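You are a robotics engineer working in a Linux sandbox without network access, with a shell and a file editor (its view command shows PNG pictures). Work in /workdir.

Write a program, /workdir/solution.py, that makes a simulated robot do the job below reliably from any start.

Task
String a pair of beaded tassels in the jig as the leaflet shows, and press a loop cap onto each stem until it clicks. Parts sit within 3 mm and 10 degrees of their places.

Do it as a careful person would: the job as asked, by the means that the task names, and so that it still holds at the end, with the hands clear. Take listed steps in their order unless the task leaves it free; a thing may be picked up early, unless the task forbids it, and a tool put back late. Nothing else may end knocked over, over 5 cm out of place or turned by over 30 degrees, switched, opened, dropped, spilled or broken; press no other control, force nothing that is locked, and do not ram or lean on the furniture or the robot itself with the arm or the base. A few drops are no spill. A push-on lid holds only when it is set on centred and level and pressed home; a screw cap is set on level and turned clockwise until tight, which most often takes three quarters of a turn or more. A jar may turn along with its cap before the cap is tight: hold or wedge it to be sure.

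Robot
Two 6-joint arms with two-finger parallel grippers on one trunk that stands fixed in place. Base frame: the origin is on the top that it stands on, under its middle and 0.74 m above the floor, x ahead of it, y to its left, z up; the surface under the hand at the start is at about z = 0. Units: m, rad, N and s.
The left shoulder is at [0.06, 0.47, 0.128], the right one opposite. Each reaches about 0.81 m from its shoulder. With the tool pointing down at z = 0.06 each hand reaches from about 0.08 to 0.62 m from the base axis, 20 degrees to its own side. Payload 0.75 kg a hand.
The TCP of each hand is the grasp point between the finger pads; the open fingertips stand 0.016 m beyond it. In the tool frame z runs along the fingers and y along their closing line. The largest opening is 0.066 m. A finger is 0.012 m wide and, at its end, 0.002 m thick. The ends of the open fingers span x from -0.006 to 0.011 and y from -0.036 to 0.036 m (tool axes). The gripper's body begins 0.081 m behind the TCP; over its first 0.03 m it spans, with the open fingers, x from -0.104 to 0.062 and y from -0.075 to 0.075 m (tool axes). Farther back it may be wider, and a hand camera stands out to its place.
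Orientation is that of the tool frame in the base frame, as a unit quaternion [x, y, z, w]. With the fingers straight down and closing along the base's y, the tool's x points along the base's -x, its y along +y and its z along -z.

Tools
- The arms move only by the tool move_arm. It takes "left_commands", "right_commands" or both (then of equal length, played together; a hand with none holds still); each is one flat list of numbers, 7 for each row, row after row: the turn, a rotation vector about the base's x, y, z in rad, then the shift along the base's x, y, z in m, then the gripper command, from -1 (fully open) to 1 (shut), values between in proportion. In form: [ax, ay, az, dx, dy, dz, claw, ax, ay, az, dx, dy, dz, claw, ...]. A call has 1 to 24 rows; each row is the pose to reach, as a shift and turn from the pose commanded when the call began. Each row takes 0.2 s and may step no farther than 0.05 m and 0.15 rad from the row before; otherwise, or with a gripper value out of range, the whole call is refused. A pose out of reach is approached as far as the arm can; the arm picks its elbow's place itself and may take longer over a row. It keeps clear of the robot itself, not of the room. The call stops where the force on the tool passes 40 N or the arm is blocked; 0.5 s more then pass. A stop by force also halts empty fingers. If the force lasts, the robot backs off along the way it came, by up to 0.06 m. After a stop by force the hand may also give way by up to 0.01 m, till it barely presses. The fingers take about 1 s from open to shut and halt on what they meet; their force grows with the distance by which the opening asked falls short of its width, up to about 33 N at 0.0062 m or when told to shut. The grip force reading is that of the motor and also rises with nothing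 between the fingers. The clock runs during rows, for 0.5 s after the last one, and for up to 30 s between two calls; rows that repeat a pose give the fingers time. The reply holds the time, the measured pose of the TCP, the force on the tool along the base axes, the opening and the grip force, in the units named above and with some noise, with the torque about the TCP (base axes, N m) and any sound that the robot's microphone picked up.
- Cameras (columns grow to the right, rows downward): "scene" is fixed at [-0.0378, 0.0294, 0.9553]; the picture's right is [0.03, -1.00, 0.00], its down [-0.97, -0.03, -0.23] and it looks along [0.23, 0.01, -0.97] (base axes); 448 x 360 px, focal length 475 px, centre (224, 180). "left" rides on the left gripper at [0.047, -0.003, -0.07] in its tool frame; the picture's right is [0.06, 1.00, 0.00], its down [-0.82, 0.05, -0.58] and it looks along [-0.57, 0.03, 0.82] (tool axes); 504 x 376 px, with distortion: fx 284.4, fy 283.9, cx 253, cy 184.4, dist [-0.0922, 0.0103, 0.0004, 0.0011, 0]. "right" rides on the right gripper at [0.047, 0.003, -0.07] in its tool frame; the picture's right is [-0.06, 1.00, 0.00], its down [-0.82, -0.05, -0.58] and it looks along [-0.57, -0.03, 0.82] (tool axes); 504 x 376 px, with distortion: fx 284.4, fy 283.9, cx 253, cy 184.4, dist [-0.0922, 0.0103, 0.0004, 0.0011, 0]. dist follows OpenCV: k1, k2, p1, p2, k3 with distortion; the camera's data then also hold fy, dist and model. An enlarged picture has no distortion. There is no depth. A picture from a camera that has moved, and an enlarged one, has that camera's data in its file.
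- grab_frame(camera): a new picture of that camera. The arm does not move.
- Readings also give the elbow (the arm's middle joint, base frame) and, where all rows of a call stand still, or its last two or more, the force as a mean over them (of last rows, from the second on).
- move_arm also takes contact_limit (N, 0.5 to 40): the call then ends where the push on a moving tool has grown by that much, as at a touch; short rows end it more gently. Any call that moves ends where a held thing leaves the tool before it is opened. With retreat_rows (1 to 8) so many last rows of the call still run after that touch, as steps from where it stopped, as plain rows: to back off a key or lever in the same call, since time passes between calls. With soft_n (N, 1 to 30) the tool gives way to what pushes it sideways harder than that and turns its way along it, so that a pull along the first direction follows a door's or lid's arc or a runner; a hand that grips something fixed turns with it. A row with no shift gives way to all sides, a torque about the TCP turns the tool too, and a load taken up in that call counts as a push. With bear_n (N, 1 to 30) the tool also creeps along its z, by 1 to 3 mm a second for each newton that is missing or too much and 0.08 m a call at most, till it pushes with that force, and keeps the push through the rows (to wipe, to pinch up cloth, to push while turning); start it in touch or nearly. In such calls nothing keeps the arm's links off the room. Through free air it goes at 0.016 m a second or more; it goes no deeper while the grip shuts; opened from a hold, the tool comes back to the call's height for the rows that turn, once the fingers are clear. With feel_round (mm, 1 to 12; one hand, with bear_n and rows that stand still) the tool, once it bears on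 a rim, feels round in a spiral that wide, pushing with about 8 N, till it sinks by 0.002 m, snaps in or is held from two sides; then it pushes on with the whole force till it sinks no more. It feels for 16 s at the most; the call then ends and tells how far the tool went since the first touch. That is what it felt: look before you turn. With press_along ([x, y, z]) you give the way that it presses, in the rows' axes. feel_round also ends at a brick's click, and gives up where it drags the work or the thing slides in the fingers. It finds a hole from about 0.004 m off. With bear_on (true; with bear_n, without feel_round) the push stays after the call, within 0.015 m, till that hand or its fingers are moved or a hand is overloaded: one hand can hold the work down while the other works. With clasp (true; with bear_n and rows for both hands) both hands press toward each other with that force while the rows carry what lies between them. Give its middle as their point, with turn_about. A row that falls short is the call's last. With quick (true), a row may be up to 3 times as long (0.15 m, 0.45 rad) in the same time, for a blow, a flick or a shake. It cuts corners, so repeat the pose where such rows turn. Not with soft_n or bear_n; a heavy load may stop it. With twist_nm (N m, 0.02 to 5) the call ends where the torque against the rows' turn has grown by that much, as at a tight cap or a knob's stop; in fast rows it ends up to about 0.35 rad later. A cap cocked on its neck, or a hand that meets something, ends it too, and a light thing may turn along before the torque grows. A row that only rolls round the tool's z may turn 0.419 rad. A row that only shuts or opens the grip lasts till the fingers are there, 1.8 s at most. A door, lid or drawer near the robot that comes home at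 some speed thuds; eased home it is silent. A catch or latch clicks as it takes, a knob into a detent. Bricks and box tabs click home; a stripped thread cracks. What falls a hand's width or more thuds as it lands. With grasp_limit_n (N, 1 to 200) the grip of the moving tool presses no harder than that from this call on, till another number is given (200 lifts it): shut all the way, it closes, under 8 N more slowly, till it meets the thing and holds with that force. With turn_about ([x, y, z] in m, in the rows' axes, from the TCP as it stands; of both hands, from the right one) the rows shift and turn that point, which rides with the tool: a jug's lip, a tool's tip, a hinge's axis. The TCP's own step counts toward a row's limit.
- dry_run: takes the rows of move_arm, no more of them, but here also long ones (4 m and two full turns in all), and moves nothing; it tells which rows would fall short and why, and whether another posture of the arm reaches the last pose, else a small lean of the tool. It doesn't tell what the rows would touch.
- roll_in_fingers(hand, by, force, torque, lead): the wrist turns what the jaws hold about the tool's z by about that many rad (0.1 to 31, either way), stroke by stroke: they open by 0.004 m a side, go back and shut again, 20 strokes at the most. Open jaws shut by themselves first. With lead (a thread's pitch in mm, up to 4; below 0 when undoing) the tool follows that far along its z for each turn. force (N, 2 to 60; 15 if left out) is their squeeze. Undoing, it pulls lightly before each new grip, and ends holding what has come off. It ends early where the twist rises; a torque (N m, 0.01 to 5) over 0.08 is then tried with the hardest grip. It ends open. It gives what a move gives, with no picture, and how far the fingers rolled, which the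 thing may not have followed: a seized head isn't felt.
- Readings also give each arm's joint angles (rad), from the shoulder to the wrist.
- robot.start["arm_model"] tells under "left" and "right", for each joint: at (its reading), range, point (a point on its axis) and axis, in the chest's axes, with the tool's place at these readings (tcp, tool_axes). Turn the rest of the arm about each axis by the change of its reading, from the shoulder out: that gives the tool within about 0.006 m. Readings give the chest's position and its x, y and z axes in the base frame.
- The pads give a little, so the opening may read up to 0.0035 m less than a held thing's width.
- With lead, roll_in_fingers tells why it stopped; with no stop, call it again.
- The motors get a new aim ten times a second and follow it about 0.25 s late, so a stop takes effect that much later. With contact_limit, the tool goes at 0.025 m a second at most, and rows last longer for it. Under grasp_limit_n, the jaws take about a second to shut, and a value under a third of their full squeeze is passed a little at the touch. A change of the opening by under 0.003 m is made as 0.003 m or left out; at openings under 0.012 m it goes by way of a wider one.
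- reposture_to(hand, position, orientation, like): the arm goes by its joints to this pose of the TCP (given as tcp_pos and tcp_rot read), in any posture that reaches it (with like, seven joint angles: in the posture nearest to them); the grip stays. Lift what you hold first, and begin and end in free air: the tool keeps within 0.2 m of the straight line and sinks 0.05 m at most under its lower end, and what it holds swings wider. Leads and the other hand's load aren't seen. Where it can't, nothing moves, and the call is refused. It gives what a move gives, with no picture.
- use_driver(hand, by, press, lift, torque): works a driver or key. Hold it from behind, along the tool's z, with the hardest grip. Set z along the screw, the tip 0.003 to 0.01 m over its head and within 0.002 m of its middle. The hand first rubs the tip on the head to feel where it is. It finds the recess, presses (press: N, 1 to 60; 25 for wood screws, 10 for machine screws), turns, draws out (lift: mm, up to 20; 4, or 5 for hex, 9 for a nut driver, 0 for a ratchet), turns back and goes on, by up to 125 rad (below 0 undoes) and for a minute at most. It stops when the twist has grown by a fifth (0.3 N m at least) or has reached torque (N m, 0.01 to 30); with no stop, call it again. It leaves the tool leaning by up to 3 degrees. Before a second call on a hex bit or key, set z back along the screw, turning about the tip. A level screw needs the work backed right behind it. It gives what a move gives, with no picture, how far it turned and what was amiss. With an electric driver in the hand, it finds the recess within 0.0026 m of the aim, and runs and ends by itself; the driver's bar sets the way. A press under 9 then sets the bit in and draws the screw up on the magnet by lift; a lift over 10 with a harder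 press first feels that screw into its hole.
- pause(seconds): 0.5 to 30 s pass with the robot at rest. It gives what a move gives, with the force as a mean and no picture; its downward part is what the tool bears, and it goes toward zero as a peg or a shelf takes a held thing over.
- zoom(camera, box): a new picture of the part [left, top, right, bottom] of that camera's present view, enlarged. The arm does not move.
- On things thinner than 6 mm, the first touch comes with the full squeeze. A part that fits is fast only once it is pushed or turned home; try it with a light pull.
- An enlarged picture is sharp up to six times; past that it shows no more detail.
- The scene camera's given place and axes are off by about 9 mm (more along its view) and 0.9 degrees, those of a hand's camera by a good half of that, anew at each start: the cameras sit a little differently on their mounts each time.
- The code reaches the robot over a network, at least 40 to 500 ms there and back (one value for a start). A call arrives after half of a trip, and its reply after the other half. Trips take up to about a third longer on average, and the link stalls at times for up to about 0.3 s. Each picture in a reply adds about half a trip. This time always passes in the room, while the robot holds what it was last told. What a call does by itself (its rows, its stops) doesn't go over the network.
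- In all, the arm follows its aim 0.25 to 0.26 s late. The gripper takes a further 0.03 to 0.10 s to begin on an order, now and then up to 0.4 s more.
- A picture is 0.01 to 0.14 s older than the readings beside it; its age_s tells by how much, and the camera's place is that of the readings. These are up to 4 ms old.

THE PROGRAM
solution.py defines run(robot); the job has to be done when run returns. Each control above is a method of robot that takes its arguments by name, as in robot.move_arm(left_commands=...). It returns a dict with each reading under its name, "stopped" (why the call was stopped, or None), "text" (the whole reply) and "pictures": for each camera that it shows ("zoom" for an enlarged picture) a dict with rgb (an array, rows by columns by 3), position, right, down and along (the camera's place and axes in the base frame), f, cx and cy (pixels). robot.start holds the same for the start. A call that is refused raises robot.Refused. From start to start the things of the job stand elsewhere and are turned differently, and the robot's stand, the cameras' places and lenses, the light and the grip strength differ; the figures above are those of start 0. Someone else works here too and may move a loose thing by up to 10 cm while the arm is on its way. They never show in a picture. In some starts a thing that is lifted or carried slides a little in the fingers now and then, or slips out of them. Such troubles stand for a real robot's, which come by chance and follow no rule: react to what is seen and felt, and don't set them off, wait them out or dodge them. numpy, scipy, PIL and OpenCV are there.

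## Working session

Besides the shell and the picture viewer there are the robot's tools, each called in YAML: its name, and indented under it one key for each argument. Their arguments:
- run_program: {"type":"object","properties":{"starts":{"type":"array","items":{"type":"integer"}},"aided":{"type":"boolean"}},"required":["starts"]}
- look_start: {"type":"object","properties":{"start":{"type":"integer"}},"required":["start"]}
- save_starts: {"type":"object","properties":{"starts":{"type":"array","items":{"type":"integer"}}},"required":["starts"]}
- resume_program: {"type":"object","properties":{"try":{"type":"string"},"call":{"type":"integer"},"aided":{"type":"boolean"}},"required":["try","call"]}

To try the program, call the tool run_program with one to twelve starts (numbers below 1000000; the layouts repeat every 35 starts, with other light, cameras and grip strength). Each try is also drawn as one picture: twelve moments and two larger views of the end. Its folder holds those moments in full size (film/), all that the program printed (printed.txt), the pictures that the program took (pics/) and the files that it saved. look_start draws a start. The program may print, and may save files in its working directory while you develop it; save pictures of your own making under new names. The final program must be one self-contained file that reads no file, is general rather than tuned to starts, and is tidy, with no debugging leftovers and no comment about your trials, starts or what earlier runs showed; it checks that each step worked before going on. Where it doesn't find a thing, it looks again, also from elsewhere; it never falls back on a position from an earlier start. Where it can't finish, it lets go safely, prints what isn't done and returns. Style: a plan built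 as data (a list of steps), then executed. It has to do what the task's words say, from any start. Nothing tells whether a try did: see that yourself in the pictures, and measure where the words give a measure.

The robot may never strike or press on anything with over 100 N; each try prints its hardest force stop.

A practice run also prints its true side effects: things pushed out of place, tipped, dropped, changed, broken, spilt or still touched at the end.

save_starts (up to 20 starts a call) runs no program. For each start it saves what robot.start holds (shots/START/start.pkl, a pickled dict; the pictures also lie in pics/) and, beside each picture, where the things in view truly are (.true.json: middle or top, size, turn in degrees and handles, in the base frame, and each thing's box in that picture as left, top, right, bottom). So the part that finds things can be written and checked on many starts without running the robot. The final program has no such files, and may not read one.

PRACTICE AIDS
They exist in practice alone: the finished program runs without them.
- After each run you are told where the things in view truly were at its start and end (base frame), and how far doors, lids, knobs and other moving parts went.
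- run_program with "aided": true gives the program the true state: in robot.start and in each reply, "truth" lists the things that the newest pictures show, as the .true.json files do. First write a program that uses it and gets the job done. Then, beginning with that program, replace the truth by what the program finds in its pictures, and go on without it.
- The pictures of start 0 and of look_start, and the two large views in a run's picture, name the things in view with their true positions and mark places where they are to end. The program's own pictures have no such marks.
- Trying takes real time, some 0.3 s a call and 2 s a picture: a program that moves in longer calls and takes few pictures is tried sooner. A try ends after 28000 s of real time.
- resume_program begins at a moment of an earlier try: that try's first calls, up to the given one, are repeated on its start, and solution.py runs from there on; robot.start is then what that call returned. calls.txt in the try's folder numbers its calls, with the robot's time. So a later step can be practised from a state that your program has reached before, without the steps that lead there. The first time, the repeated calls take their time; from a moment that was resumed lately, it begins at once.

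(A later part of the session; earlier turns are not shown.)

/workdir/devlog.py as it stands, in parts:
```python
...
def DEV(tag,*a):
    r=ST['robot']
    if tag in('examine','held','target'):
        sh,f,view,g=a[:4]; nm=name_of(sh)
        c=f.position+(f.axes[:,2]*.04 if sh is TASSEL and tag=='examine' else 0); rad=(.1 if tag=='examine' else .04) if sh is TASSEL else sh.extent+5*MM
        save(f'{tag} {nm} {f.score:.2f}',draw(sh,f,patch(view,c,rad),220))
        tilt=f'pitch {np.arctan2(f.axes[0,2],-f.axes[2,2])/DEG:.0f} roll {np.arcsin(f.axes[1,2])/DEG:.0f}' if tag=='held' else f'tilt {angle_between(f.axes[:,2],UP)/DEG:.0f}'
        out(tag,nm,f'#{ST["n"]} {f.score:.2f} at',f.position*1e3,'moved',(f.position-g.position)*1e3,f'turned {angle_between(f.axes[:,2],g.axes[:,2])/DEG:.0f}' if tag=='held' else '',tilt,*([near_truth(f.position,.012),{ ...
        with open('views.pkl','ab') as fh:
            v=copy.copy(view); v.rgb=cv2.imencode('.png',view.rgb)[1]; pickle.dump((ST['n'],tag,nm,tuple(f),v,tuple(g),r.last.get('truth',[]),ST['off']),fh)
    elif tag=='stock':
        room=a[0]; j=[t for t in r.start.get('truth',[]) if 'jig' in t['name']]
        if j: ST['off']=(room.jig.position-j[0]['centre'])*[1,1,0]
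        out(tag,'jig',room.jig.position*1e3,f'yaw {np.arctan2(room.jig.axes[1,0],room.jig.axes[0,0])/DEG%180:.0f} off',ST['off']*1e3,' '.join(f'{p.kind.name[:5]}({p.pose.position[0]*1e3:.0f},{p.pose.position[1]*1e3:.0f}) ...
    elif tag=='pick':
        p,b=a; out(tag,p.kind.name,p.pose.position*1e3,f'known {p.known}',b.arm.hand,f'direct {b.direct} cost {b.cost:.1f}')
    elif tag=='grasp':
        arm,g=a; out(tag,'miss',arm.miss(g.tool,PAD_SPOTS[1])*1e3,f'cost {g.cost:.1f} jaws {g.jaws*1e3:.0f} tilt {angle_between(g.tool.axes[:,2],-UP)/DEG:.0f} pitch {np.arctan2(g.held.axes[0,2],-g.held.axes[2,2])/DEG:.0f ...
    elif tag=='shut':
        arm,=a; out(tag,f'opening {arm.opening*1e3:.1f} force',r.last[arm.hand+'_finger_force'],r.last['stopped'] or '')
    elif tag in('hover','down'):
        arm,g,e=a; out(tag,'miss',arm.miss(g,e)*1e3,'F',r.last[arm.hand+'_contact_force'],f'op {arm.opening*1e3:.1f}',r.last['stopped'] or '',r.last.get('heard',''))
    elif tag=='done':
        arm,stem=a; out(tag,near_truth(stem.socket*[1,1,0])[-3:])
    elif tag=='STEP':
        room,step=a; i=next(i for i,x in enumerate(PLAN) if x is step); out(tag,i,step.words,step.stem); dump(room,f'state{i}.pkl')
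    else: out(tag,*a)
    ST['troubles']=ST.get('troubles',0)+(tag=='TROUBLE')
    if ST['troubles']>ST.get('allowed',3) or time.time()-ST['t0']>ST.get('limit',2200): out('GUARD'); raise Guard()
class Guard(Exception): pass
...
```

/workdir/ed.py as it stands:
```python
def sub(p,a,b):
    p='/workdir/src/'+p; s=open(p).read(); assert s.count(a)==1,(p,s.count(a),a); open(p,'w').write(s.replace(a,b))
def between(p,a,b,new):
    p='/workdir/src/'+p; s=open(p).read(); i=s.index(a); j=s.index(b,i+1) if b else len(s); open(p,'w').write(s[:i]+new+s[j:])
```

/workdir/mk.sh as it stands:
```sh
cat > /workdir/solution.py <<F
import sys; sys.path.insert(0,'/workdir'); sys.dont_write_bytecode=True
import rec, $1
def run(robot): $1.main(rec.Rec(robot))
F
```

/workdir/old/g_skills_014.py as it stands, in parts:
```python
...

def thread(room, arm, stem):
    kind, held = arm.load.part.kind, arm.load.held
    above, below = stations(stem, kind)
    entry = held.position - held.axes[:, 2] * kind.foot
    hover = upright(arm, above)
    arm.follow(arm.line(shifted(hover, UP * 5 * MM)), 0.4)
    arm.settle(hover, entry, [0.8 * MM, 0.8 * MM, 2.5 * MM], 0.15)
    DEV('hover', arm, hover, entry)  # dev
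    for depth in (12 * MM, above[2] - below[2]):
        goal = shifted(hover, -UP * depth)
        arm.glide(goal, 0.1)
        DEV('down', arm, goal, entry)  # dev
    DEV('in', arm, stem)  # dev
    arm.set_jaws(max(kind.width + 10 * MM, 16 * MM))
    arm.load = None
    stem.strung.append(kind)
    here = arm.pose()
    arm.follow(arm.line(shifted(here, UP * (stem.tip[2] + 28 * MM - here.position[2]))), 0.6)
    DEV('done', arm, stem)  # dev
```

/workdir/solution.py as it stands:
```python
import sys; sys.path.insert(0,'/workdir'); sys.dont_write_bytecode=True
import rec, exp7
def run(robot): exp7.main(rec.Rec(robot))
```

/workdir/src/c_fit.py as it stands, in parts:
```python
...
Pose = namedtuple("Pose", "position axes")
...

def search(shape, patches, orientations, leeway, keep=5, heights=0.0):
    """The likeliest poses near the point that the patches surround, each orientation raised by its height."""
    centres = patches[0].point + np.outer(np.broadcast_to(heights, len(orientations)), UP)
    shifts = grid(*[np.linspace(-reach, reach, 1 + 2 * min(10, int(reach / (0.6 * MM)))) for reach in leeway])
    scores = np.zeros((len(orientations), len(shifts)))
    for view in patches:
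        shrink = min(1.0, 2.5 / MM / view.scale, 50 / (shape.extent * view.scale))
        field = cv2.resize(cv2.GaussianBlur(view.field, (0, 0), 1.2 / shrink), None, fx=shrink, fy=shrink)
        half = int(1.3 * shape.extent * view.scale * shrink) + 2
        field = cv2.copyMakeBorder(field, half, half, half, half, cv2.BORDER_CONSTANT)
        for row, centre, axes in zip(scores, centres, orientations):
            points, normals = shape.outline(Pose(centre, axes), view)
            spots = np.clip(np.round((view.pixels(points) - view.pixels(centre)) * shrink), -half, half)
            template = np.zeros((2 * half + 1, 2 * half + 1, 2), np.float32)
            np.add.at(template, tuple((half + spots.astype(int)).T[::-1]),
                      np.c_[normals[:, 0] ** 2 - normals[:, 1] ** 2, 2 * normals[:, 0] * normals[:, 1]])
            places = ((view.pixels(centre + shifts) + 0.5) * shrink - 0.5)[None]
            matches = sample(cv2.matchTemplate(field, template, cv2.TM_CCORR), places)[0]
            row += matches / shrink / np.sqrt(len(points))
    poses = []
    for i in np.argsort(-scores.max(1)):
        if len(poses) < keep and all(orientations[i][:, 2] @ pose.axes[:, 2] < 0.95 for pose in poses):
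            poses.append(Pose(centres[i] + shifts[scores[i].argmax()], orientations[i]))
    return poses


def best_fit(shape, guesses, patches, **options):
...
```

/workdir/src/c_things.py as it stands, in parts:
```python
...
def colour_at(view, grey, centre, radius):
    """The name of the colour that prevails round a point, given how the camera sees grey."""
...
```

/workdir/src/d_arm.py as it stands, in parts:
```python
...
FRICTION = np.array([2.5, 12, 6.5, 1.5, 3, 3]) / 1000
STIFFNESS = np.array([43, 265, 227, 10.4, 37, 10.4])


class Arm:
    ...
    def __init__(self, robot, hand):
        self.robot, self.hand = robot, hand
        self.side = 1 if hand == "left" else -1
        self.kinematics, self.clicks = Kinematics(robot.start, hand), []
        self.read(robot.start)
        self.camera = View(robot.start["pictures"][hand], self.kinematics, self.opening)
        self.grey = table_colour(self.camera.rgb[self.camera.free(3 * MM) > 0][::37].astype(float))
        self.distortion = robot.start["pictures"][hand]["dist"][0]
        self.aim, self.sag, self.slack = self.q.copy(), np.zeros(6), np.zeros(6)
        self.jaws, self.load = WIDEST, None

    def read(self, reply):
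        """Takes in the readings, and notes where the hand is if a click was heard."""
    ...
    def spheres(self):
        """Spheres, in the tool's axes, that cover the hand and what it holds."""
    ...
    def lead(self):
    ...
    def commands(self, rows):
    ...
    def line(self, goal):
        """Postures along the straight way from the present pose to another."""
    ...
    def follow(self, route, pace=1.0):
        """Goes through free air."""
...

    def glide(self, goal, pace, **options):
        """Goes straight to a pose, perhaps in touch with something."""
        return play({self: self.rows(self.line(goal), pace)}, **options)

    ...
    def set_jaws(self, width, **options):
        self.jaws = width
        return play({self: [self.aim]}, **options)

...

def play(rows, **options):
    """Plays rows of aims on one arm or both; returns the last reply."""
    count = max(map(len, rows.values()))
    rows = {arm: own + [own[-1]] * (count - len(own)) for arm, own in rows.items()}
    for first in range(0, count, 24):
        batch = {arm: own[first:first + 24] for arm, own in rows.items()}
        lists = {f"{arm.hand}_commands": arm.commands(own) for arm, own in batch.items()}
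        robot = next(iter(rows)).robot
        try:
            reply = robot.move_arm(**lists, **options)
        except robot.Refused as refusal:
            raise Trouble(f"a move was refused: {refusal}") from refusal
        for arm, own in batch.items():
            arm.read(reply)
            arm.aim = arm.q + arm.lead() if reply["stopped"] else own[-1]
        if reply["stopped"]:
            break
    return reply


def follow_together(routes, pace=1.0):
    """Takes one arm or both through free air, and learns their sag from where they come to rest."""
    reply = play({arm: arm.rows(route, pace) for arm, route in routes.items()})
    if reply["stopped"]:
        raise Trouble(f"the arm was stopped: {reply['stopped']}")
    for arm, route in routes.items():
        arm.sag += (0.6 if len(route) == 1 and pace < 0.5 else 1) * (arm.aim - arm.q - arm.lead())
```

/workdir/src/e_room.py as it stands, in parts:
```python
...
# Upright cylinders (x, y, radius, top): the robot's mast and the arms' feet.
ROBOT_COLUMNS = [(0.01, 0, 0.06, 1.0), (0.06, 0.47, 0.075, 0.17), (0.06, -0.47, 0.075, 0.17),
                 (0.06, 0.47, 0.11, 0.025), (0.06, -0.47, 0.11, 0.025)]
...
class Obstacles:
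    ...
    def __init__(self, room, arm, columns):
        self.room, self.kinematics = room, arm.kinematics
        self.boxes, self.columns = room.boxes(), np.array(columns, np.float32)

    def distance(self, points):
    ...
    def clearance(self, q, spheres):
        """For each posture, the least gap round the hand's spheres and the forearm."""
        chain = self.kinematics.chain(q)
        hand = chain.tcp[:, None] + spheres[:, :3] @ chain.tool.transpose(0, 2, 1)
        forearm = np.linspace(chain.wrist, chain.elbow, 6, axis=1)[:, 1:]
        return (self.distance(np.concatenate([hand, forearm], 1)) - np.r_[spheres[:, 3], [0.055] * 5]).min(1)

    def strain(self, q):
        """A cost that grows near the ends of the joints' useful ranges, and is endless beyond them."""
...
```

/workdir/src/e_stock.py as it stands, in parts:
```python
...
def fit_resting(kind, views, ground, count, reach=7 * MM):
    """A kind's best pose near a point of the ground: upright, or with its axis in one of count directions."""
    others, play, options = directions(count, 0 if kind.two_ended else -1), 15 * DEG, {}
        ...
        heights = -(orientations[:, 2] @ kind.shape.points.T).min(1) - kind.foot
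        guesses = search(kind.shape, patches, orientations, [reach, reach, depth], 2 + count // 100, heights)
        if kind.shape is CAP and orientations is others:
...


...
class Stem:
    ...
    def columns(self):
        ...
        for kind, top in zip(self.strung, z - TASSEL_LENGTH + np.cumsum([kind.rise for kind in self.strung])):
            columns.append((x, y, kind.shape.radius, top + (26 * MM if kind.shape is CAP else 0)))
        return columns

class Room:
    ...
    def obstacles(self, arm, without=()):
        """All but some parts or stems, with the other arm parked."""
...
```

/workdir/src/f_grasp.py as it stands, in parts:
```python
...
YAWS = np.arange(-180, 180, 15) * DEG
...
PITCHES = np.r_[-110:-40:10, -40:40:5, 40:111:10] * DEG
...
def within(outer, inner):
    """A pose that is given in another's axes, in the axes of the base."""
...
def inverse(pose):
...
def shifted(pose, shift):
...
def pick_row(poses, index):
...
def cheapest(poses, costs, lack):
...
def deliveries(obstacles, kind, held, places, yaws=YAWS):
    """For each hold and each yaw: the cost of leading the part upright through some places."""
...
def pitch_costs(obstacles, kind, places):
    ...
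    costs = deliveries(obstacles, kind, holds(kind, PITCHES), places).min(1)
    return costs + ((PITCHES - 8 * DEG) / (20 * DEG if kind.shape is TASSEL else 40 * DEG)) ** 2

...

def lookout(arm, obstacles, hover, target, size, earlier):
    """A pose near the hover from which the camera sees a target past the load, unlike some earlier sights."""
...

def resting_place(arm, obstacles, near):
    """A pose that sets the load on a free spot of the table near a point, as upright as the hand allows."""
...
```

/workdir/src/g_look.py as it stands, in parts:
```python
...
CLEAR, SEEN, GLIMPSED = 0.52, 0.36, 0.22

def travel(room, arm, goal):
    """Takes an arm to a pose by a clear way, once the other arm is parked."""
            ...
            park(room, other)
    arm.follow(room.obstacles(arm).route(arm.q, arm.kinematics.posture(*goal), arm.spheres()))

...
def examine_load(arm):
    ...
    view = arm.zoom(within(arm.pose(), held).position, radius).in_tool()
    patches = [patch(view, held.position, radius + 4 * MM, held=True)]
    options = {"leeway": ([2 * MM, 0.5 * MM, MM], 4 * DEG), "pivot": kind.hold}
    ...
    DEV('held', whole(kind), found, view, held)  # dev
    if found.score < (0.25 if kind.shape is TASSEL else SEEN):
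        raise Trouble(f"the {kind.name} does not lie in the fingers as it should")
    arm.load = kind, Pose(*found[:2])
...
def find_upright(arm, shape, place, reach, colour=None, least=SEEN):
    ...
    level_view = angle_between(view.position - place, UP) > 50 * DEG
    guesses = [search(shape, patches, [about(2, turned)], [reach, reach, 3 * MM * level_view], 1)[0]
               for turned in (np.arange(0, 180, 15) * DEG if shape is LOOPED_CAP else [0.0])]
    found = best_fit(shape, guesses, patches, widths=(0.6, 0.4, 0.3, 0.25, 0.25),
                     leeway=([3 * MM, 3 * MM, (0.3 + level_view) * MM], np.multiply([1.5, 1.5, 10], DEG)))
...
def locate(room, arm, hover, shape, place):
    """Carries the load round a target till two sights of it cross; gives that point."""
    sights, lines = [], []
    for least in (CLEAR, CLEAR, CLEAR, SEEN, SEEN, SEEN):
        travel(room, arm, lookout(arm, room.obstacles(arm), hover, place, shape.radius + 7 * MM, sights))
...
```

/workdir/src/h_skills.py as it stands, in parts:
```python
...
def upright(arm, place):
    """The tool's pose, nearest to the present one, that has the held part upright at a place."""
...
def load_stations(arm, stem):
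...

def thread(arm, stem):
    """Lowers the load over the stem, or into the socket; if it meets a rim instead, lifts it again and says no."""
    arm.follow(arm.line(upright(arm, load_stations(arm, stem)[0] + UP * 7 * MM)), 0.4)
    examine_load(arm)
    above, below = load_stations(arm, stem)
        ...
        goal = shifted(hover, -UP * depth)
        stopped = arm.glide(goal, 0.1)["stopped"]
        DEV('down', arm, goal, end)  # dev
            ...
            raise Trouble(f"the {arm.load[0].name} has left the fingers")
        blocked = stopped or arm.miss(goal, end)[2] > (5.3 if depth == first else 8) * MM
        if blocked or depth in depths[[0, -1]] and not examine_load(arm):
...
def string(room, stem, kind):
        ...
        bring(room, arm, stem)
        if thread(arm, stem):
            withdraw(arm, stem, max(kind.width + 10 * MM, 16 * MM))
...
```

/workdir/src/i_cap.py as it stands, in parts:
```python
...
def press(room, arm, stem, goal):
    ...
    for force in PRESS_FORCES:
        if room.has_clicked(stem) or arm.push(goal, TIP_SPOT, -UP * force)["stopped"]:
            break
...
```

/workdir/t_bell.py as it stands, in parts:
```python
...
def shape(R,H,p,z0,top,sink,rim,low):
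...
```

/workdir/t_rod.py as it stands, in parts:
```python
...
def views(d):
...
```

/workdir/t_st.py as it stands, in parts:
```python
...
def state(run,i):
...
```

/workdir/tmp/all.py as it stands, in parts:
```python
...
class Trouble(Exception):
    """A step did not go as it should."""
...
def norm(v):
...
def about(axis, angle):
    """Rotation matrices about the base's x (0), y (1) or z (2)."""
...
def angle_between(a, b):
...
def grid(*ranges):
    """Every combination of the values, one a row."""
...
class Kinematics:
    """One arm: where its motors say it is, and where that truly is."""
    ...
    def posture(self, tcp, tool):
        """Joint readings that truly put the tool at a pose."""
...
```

```bash
cd /workdir && cat > tmp/e.py <<'P'
from ed import *
# --- halts
sub('d_arm.py','''        self.kinematics, self.clicks = Kinematics(robot.start, hand), []
''','''        self.kinematics, self.clicks, self.snags = Kinematics(robot.start, hand), [], []
''')
sub('d_arm.py','''STIFFNESS = np.array([43, 265, 227, 10.4, 37, 10.4])
''','''STIFFNESS = np.array([43, 265, 227, 10.4, 37, 10.4])
MOST_SAG = 0.08
''')
between('d_arm.py','def play(rows',None,'''def play(rows, **options):
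    """Plays rows of aims on one arm or both; returns why they were halted, or None."""
    count = max(map(len, rows.values()))
    rows = {arm: own + [own[-1]] * (count - len(own)) for arm, own in rows.items()}
    for first in range(0, count, 24):
        batch = {arm: own[first:first + 24] for arm, own in rows.items()}
        lists = {f"{arm.hand}_commands": arm.commands(own) for arm, own in batch.items()}
        robot = next(iter(rows)).robot
        try:
            reply = robot.move_arm(**lists, **options)
        except robot.Refused as refusal:
            raise Trouble(f"a move was refused: {refusal}") from refusal
        halt = reply["stopped"] or next((line for line in reply["text"].splitlines() if "out of reach" in line), None)
        for arm, own in batch.items():
            arm.read(reply)
            arm.aim = arm.q + arm.lead() if halt else own[-1]
        if halt:
            return halt
    return None


def follow_together(routes, pace=1.0):
    """Takes one arm or both through free air, and learns their sag from where they come to rest."""
    halt = play({arm: arm.rows(route, pace) for arm, route in routes.items()})
    for arm, route in routes.items():
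        if halt:
            arm.snags.append(arm.q)
        sag = arm.sag + (0.6 if len(route) == 1 and pace < 0.5 else 1) * (arm.aim - arm.q - arm.lead())
        arm.sag = np.clip(sag, -MOST_SAG, MOST_SAG)
        arm.aim = arm.aim + arm.sag - sag
    if halt:
        raise Trouble(f"a move was halted ({halt})")
''')
sub('d_arm.py','''        """Goes straight to a pose, perhaps in touch with something."""''','''        """Goes straight to a pose, perhaps in touch with something; returns why it was halted, or None."""''')
sub('d_arm.py','''    def glide(self, goal, pace, **options):''','''    def glide(self, goal, pace):''')
sub('d_arm.py','''self.rows(self.line(goal), pace)}, **options)''','''self.rows(self.line(goal), pace)})''')
sub('d_arm.py','''        return play({self: [self.aim]}, **options)''','''        play({self: [self.aim]}, **options)''')
sub('h_skills.py','''stopped = arm.glide(goal, 0.1)["stopped"]''','''halt = arm.glide(goal, 0.1)''')
sub('h_skills.py','''blocked = stopped or''','''blocked = halt or''')
sub('i_cap.py','''-UP * force)["stopped"]:''','''-UP * force):''')
sub('e_room.py','''(0.06, 0.47, 0.075, 0.17), (0.06, -0.47, 0.075, 0.17),''','''(0.06, 0.47, 0.092, 0.2), (0.06, -0.47, 0.092, 0.2),''')
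sub('e_room.py','''        self.room, self.kinematics = room, arm.kinematics
''','''        self.room, self.kinematics, self.snags = room, arm.kinematics, arm.snags
''')
sub('e_room.py','''        """For each posture, the least gap round the hand's spheres and the forearm."""''','''        """For each posture, the least gap round the hand's spheres and the forearm; none near a snag."""''')
sub('e_room.py','''        return (self.distance(np.concatenate([hand, forearm], 1)) - np.r_[spheres[:, 3], [0.055] * 5]).min(1)
''','''        gaps = self.distance(np.concatenate([hand, forearm], 1)) - np.r_[spheres[:, 3], [0.055] * 5]
        return np.min([gaps.min(1)] + [0.06 * (norm(q - snag) - 0.3) for snag in self.snags], 0)
''')
# --- search with offsets
sub('c_fit.py','''def search(shape, patches, orientations, leeway, keep=5, heights=0.0):
    """The likeliest poses near the point that the patches surround, each orientation raised by its height."""
    centres = patches[0].point + np.outer(np.broadcast_to(heights, len(orientations)), UP)
''','''def search(shape, patches, orientations, leeway, keep=5, offsets=0.0):
    """The likeliest poses near the point that the patches surround, each orientation with its offset from it."""
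    centres = patches[0].point + np.broadcast_to(offsets, (len(orientations), 3))
''')
sub('e_stock.py','''2 + count // 100, heights)''','''2 + count // 100, np.outer(heights, UP))''')
between('g_look.py','    guesses = [search(shape, patches, [about(2, turned)]','    found = best_fit(shape, guesses, patches, widths=(0.6','''    turns, cells = (np.arange(0, 180, 15) * DEG, 1) if shape is LOOPED_CAP else ([0], 3)
    middles = (np.arange(cells) * 2 + 1 - cells) * reach / cells
    guesses = [search(shape, patches, [about(2, turned)], [reach / cells, reach / cells, 3 * MM * level_view], 1, [x, y, 0])[0]
               for turned, x, y in grid(turns, middles, middles)]
''')
# --- held tassel
sub('g_look.py','''radius + 4 * MM, held=True)]''','''radius + 4 * MM, held=kind.shape is not TASSEL)]''')
sub('g_look.py','''    if found.score < (0.25 if kind.shape is TASSEL else SEEN):
''','''    shows = found.score > SEEN
    if kind.shape is TASSEL:
        shows = colour_at(view, arm.grey, found.position + found.axes[:, 2] * 25 * MM, 16 * MM) == kind.colour
    if not shows:
''')
sub('f_grasp.py','''    return costs + ((PITCHES - 8 * DEG) / (20 * DEG if kind.shape is TASSEL else 40 * DEG)) ** 2''',
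'''    best, leeway = (3 * DEG, 10 * DEG) if kind.shape is TASSEL else (8 * DEG, 40 * DEG)
    return costs + ((PITCHES - best) / leeway) ** 2''')
# --- lookouts
between('f_grasp.py','def lookout(','def resting_place','''def lookout(arm, obstacles, hover, target, size, shunned):
    """A pose near the hover from which the camera sees a target past the load, not along some shunned sights."""
    kind, held = arm.load
    offsets = grid(np.arange(-60, 61, 10), np.arange(-60, 61, 10), [-25, -10, 5, 20]) * MM
    postures = arm.kinematics.posture(hover.position + offsets, np.broadcast_to(hover.axes, (len(offsets), 3, 3)))
    view = arm.sight(arm.kinematics.posture(*hover))
    sights, load = target - offsets - view.position, within(hover, held).position - view.position
    spots = (target - offsets)[:, None] + size * np.array([0 * X, X, -X, Y, -Y])
    costs = ~view.shows(spots).reshape(-1, 5) @ [200.0, 25, 25, 25, 25]
    costs += 100 * (angle_between(sights, load) < size / norm(sights) + (kind.span_aside + 3 * MM) / norm(load))
    costs += obstacles.strain(postures) + (norm(offsets) / 0.04) ** 2 + 8 * (offsets[:, 2] < 0)
    costs += np.minimum(((angle_between(sights, -UP) - 24 * DEG) / (10 * DEG)) ** 2, 10)
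    costs += (np.maximum(angle_between(sights, view.axes[:, 2]) - 28 * DEG, 0) / (4 * DEG)) ** 2
    costs += 500 * (obstacles.clearance(postures, arm.spheres()) < np.where(offsets[:, 2] < 0, 10 * MM, 3 * MM))
    for sight in shunned:
        costs += 30 * np.exp(-angle_between(sights, sight) / (15 * DEG))
    return shifted(hover, offsets[costs.argmin()])


'''.replace('kind.span_aside','kind.shape.radius'))
sub('g_look.py','''    sights, lines = [], []
''','''    sights, lines = [stem.socket + UP * 30 * MM - place for stem in room.stems if stem.strung], []
''')
sub('g_look.py','''def travel(room, arm, goal):''','''def travel(room, arm, goal, pace=1.0):''')
sub('g_look.py','''arm.kinematics.posture(*goal), arm.spheres()))''','''arm.kinematics.posture(*goal), arm.spheres()), pace)''')
sub('h_skills.py','''def thread(arm, stem):''','''def thread(room, arm, stem):''')
sub('h_skills.py','''    arm.follow(arm.line(upright(arm, load_stations(arm, stem)[0] + UP * 7 * MM)), 0.4)
''','''    travel(room, arm, upright(arm, load_stations(arm, stem)[0] + UP * 7 * MM), 0.5)
''')
sub('h_skills.py','''if thread(arm, stem):''','''if thread(room, arm, stem):''')
P
PYTHONPATH=. python3 tmp/e.py && cat > tmp/t2.py <<'P'
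from t_st import *
import t_rod,time
np.set_printoptions(precision=0,suppress=True)
def test(run,step,n,stem):
    room=state(run,step); V=t_rod.views(glob.glob(f'runs/{run}*')[0])
    _,tag,nm,f,v,g,_,_=V[n]; st=room.stems[stem]
    arm=next(a for a in room.arms if np.allclose(a.kinematics.shoulder,v.kinematics.shoulder))
    for a in room.arms: a.snags=[]
    kind=KINDS[nm]; arm.load=kind,Pose(*f[:2]); arm.opening=v.opening; arm.q=v.q
    places=load_stations(arm,st); held=arm.load[1]
    tools = within(Pose(places[0], about(2, YAWS)), inverse(held))
    costs = deliveries(room.obstacles(arm, [st]), kind, pick_row(held, None), places)[0]
    costs += 0.15 * np.sum(np.square(arm.kinematics.posture(*tools) - arm.q), 1)
    hover = cheapest(tools, costs, "x"); place=st.socket if kind.shape is TASSEL else st.tip
    sights=[s.socket + UP * 30 * MM - place for s in room.stems if s.strung]; size=(17.2 if kind.shape is TASSEL else 1.2)*MM+7*MM
    print(run,step,nm,f'pitch {np.arctan2(held.axes[0,2],-held.axes[2,2])/DEG:.0f}')
    for k in range(4):
        p=lookout(arm,room.obstacles(arm),hover,place,size,sights); q=arm.kinematics.posture(*p); w=arm.sight(q); sights.append(place-w.position)
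        t=time.time(); arm.q=q; R=room.obstacles(arm).route(q,arm.kinematics.posture(*shifted(hover,UP*7*MM)),arm.spheres())
        print('  ',(p.position-hover.position)*1e3,'vert',round(angle_between(w.position-place,UP)/DEG),'axis',round(angle_between(place-w.position,w.axes[:,2])/DEG),w.shows(place+size*np.array([0*X,X,-X,Y,-Y]))*1,'route',len(R),round(time.time()-t,2))
test('019_start17',14,137,1); test('019_start17',14,147,1); test('019_start12',4,40,0); test('019_start17',11,102,0); test('019_start17',1,10,1); test('019_start17',3,31,0)
P
PYTHONPATH=.:$PYTHONPATH python3 tmp/t2.py
```

```text
019_start17 14 loop cap pitch 101
   [ 30.  10. -10.] vert 78 axis 16 [1 1 1 1 1] route 2 0.02
   [-20.  10.  20.] vert 50 axis 16 [1 1 1 0 1] route 2 0.02
   [ 30.  20. -10.] vert 77 axis 20 [1 1 1 1 1] route 2 0.02
   [ 20. -10.  20.] vert 64 axis 2 [1 1 1 1 0] route 1 0.02
019_start17 14 loop cap pitch 90
   [-30.  20.  20.] vert 32 axis 24 [1 1 1 1 1] route 2 0.02
   [ 30. -50.   5.] vert 67 axis 16 [1 1 1 1 1] route 1 0.02
   [ 40.  20. -25.] vert 77 axis 27 [1 1 1 1 1] route 2 0.02
   [ 10. -60.   5.] vert 66 axis 22 [1 1 1 1 1] route 1 0.02
019_start12 4 silk ball pitch 5
   [-40.  30.   5.] vert 32 axis 29 [1 1 1 1 1] route 1 0.02
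   [-50.   0.   5.] vert 21 axis 34 [1 1 1 1 1] route 1 0.02
   [30. 50.  5.] vert 44 axis 16 [1 1 1 1 1] route 1 0.02
   [-10. -20.   5.] vert 10 axis 20 [1 1 1 1 1] route 1 0.02
019_start17 11 stone spacer pitch 1
   [-40.  20.   5.] vert 32 axis 30 [1 1 1 1 1] route 1 0.02
   [20. 40.  5.] vert 41 axis 7 [1 1 1 1 1] route 1 0.02
   [ 10. -20.   5.] vert 17 axis 22 [1 1 1 1 1] route 1 0.02
   [-50.   0.  20.] vert 24 axis 36 [1 1 1 1 1] route 1 0.02
019_start17 1 tassel pitch 6
   [ 20. -60.  20.] vert 11 axis 26 [1 1 1 1 1] route 1 0.02
   [ 20. -60.  20.] vert 11 axis 26 [1 1 1 1 1] route 1 0.02
   [ 20. -60.  20.] vert 11 axis 26 [1 1 1 1 1] route 1 0.02
   [ 20. -60.  20.] vert 11 axis 26 [1 1 1 1 1] route 1 0.02
019_start17 3 bell cap pitch 0
   [-30. -30.   5.] vert 40 axis 8 [1 1 1 1 1] route 1 0.02
   [-20.  50.   5.] vert 31 axis 33 [1 1 1 1 1] route 1 0.03
   [ 30. -20.   5.] vert 25 axis 29 [1 1 1 1 1] route 1 0.02
   [-10.  30.  20.] vert 20 axis 24 [1 1 1 1 1] route 1 0.01
```

```bash
cd /workdir && cat > tmp/e.py <<'P'
from ed import *
sub('f_grasp.py','''    costs += 100 * (angle_between(sights, load) < size / norm(sights) + (kind.shape.radius + 3 * MM) / norm(load))
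''','''    beside = (angle_between(sights, load) - (kind.shape.radius + 3 * MM) / norm(load)) * norm(sights)
    costs += 80 * np.clip(1 - beside / size, 0, 1.5) ** 2
''')
sub('f_grasp.py','grid(np.arange(-60, 61, 10), np.arange(-60, 61, 10),','grid(np.arange(-70, 71, 10), np.arange(-70, 71, 10),')
P
PYTHONPATH=. python3 tmp/e.py; PYTHONPATH=.:$PYTHONPATH python3 tmp/t2.py; sed -i "s/ST.get('limit',2200)/ST.get('limit',9000)/; s/ST.get('allowed',3)/ST.get('allowed',6)/" devlog.py; sh mk.sh full; cat solution.py
```

```text
019_start17 14 loop cap pitch 101
   [ 30.  10. -10.] vert 78 axis 16 [1 1 1 1 1] route 2 0.03
   [-20.  10.  20.] vert 50 axis 16 [1 1 1 0 1] route 2 0.03
   [ 30.  20. -10.] vert 77 axis 20 [1 1 1 1 1] route 2 0.03
   [ 40. -70.   5.] vert 76 axis 17 [1 1 1 1 0] route 2 0.03
019_start17 14 loop cap pitch 90
   [-30.  20.  20.] vert 32 axis 24 [1 1 1 1 1] route 2 0.03
   [ 30. -50.   5.] vert 67 axis 16 [1 1 1 1 1] route 1 0.02
   [70. 40.  5.] vert 68 axis 28 [1 1 1 1 1] route 1 0.03
   [-10. -70.   5.] vert 65 axis 30 [1 1 1 1 1] route 1 0.03
019_start12 4 silk ball pitch 5
   [-40.  30.   5.] vert 32 axis 29 [1 1 1 1 1] route 1 0.03
   [-50.   0.   5.] vert 21 axis 34 [1 1 1 1 1] route 1 0.02
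   [30. 50.  5.] vert 44 axis 16 [1 1 1 1 1] route 1 0.03
   [  0. -20.   5.] vert 15 axis 18 [1 1 1 1 1] route 1 0.03
019_start17 11 stone spacer pitch 1
   [-40.  20.   5.] vert 32 axis 30 [1 1 1 1 1] route 1 0.03
   [20. 40.  5.] vert 41 axis 7 [1 1 1 1 1] route 1 0.03
   [ 10. -20.   5.] vert 17 axis 22 [1 1 1 1 1] route 1 0.02
   [-50.   0.  20.] vert 24 axis 36 [1 1 1 1 1] route 1 0.03
019_start17 1 tassel pitch 6
   [ 20. -60.  20.] vert 11 axis 26 [1 1 1 1 1] route 1 0.02
   [ 50. -70.  20.] vert 16 axis 24 [1 1 1 1 1] route 1 0.02
   [ 10. -70.   5.] vert 11 axis 29 [1 1 1 1 1] route 1 0.03
   [ 50. -70.  20.] vert 16 axis 24 [1 1 1 1 1] route 1 0.03
019_start17 3 bell cap pitch 0
   [-30. -30.   5.] vert 40 axis 8 [1 1 1 1 1] route 1 0.02
   [-20.  50.   5.] vert 31 axis 33 [1 1 1 1 1] route 1 0.03
   [ 30. -20.   5.] vert 25 axis 29 [1 1 1 1 1] route 1 0.03
   [-70. -30.   5.] vert 50 axis 16 [1 1 1 1 1] route 1 0.03
import sys; sys.path.insert(0,'/workdir'); sys.dont_write_bytecode=True
import rec, full
def run(robot): full.main(rec.Rec(robot))
```

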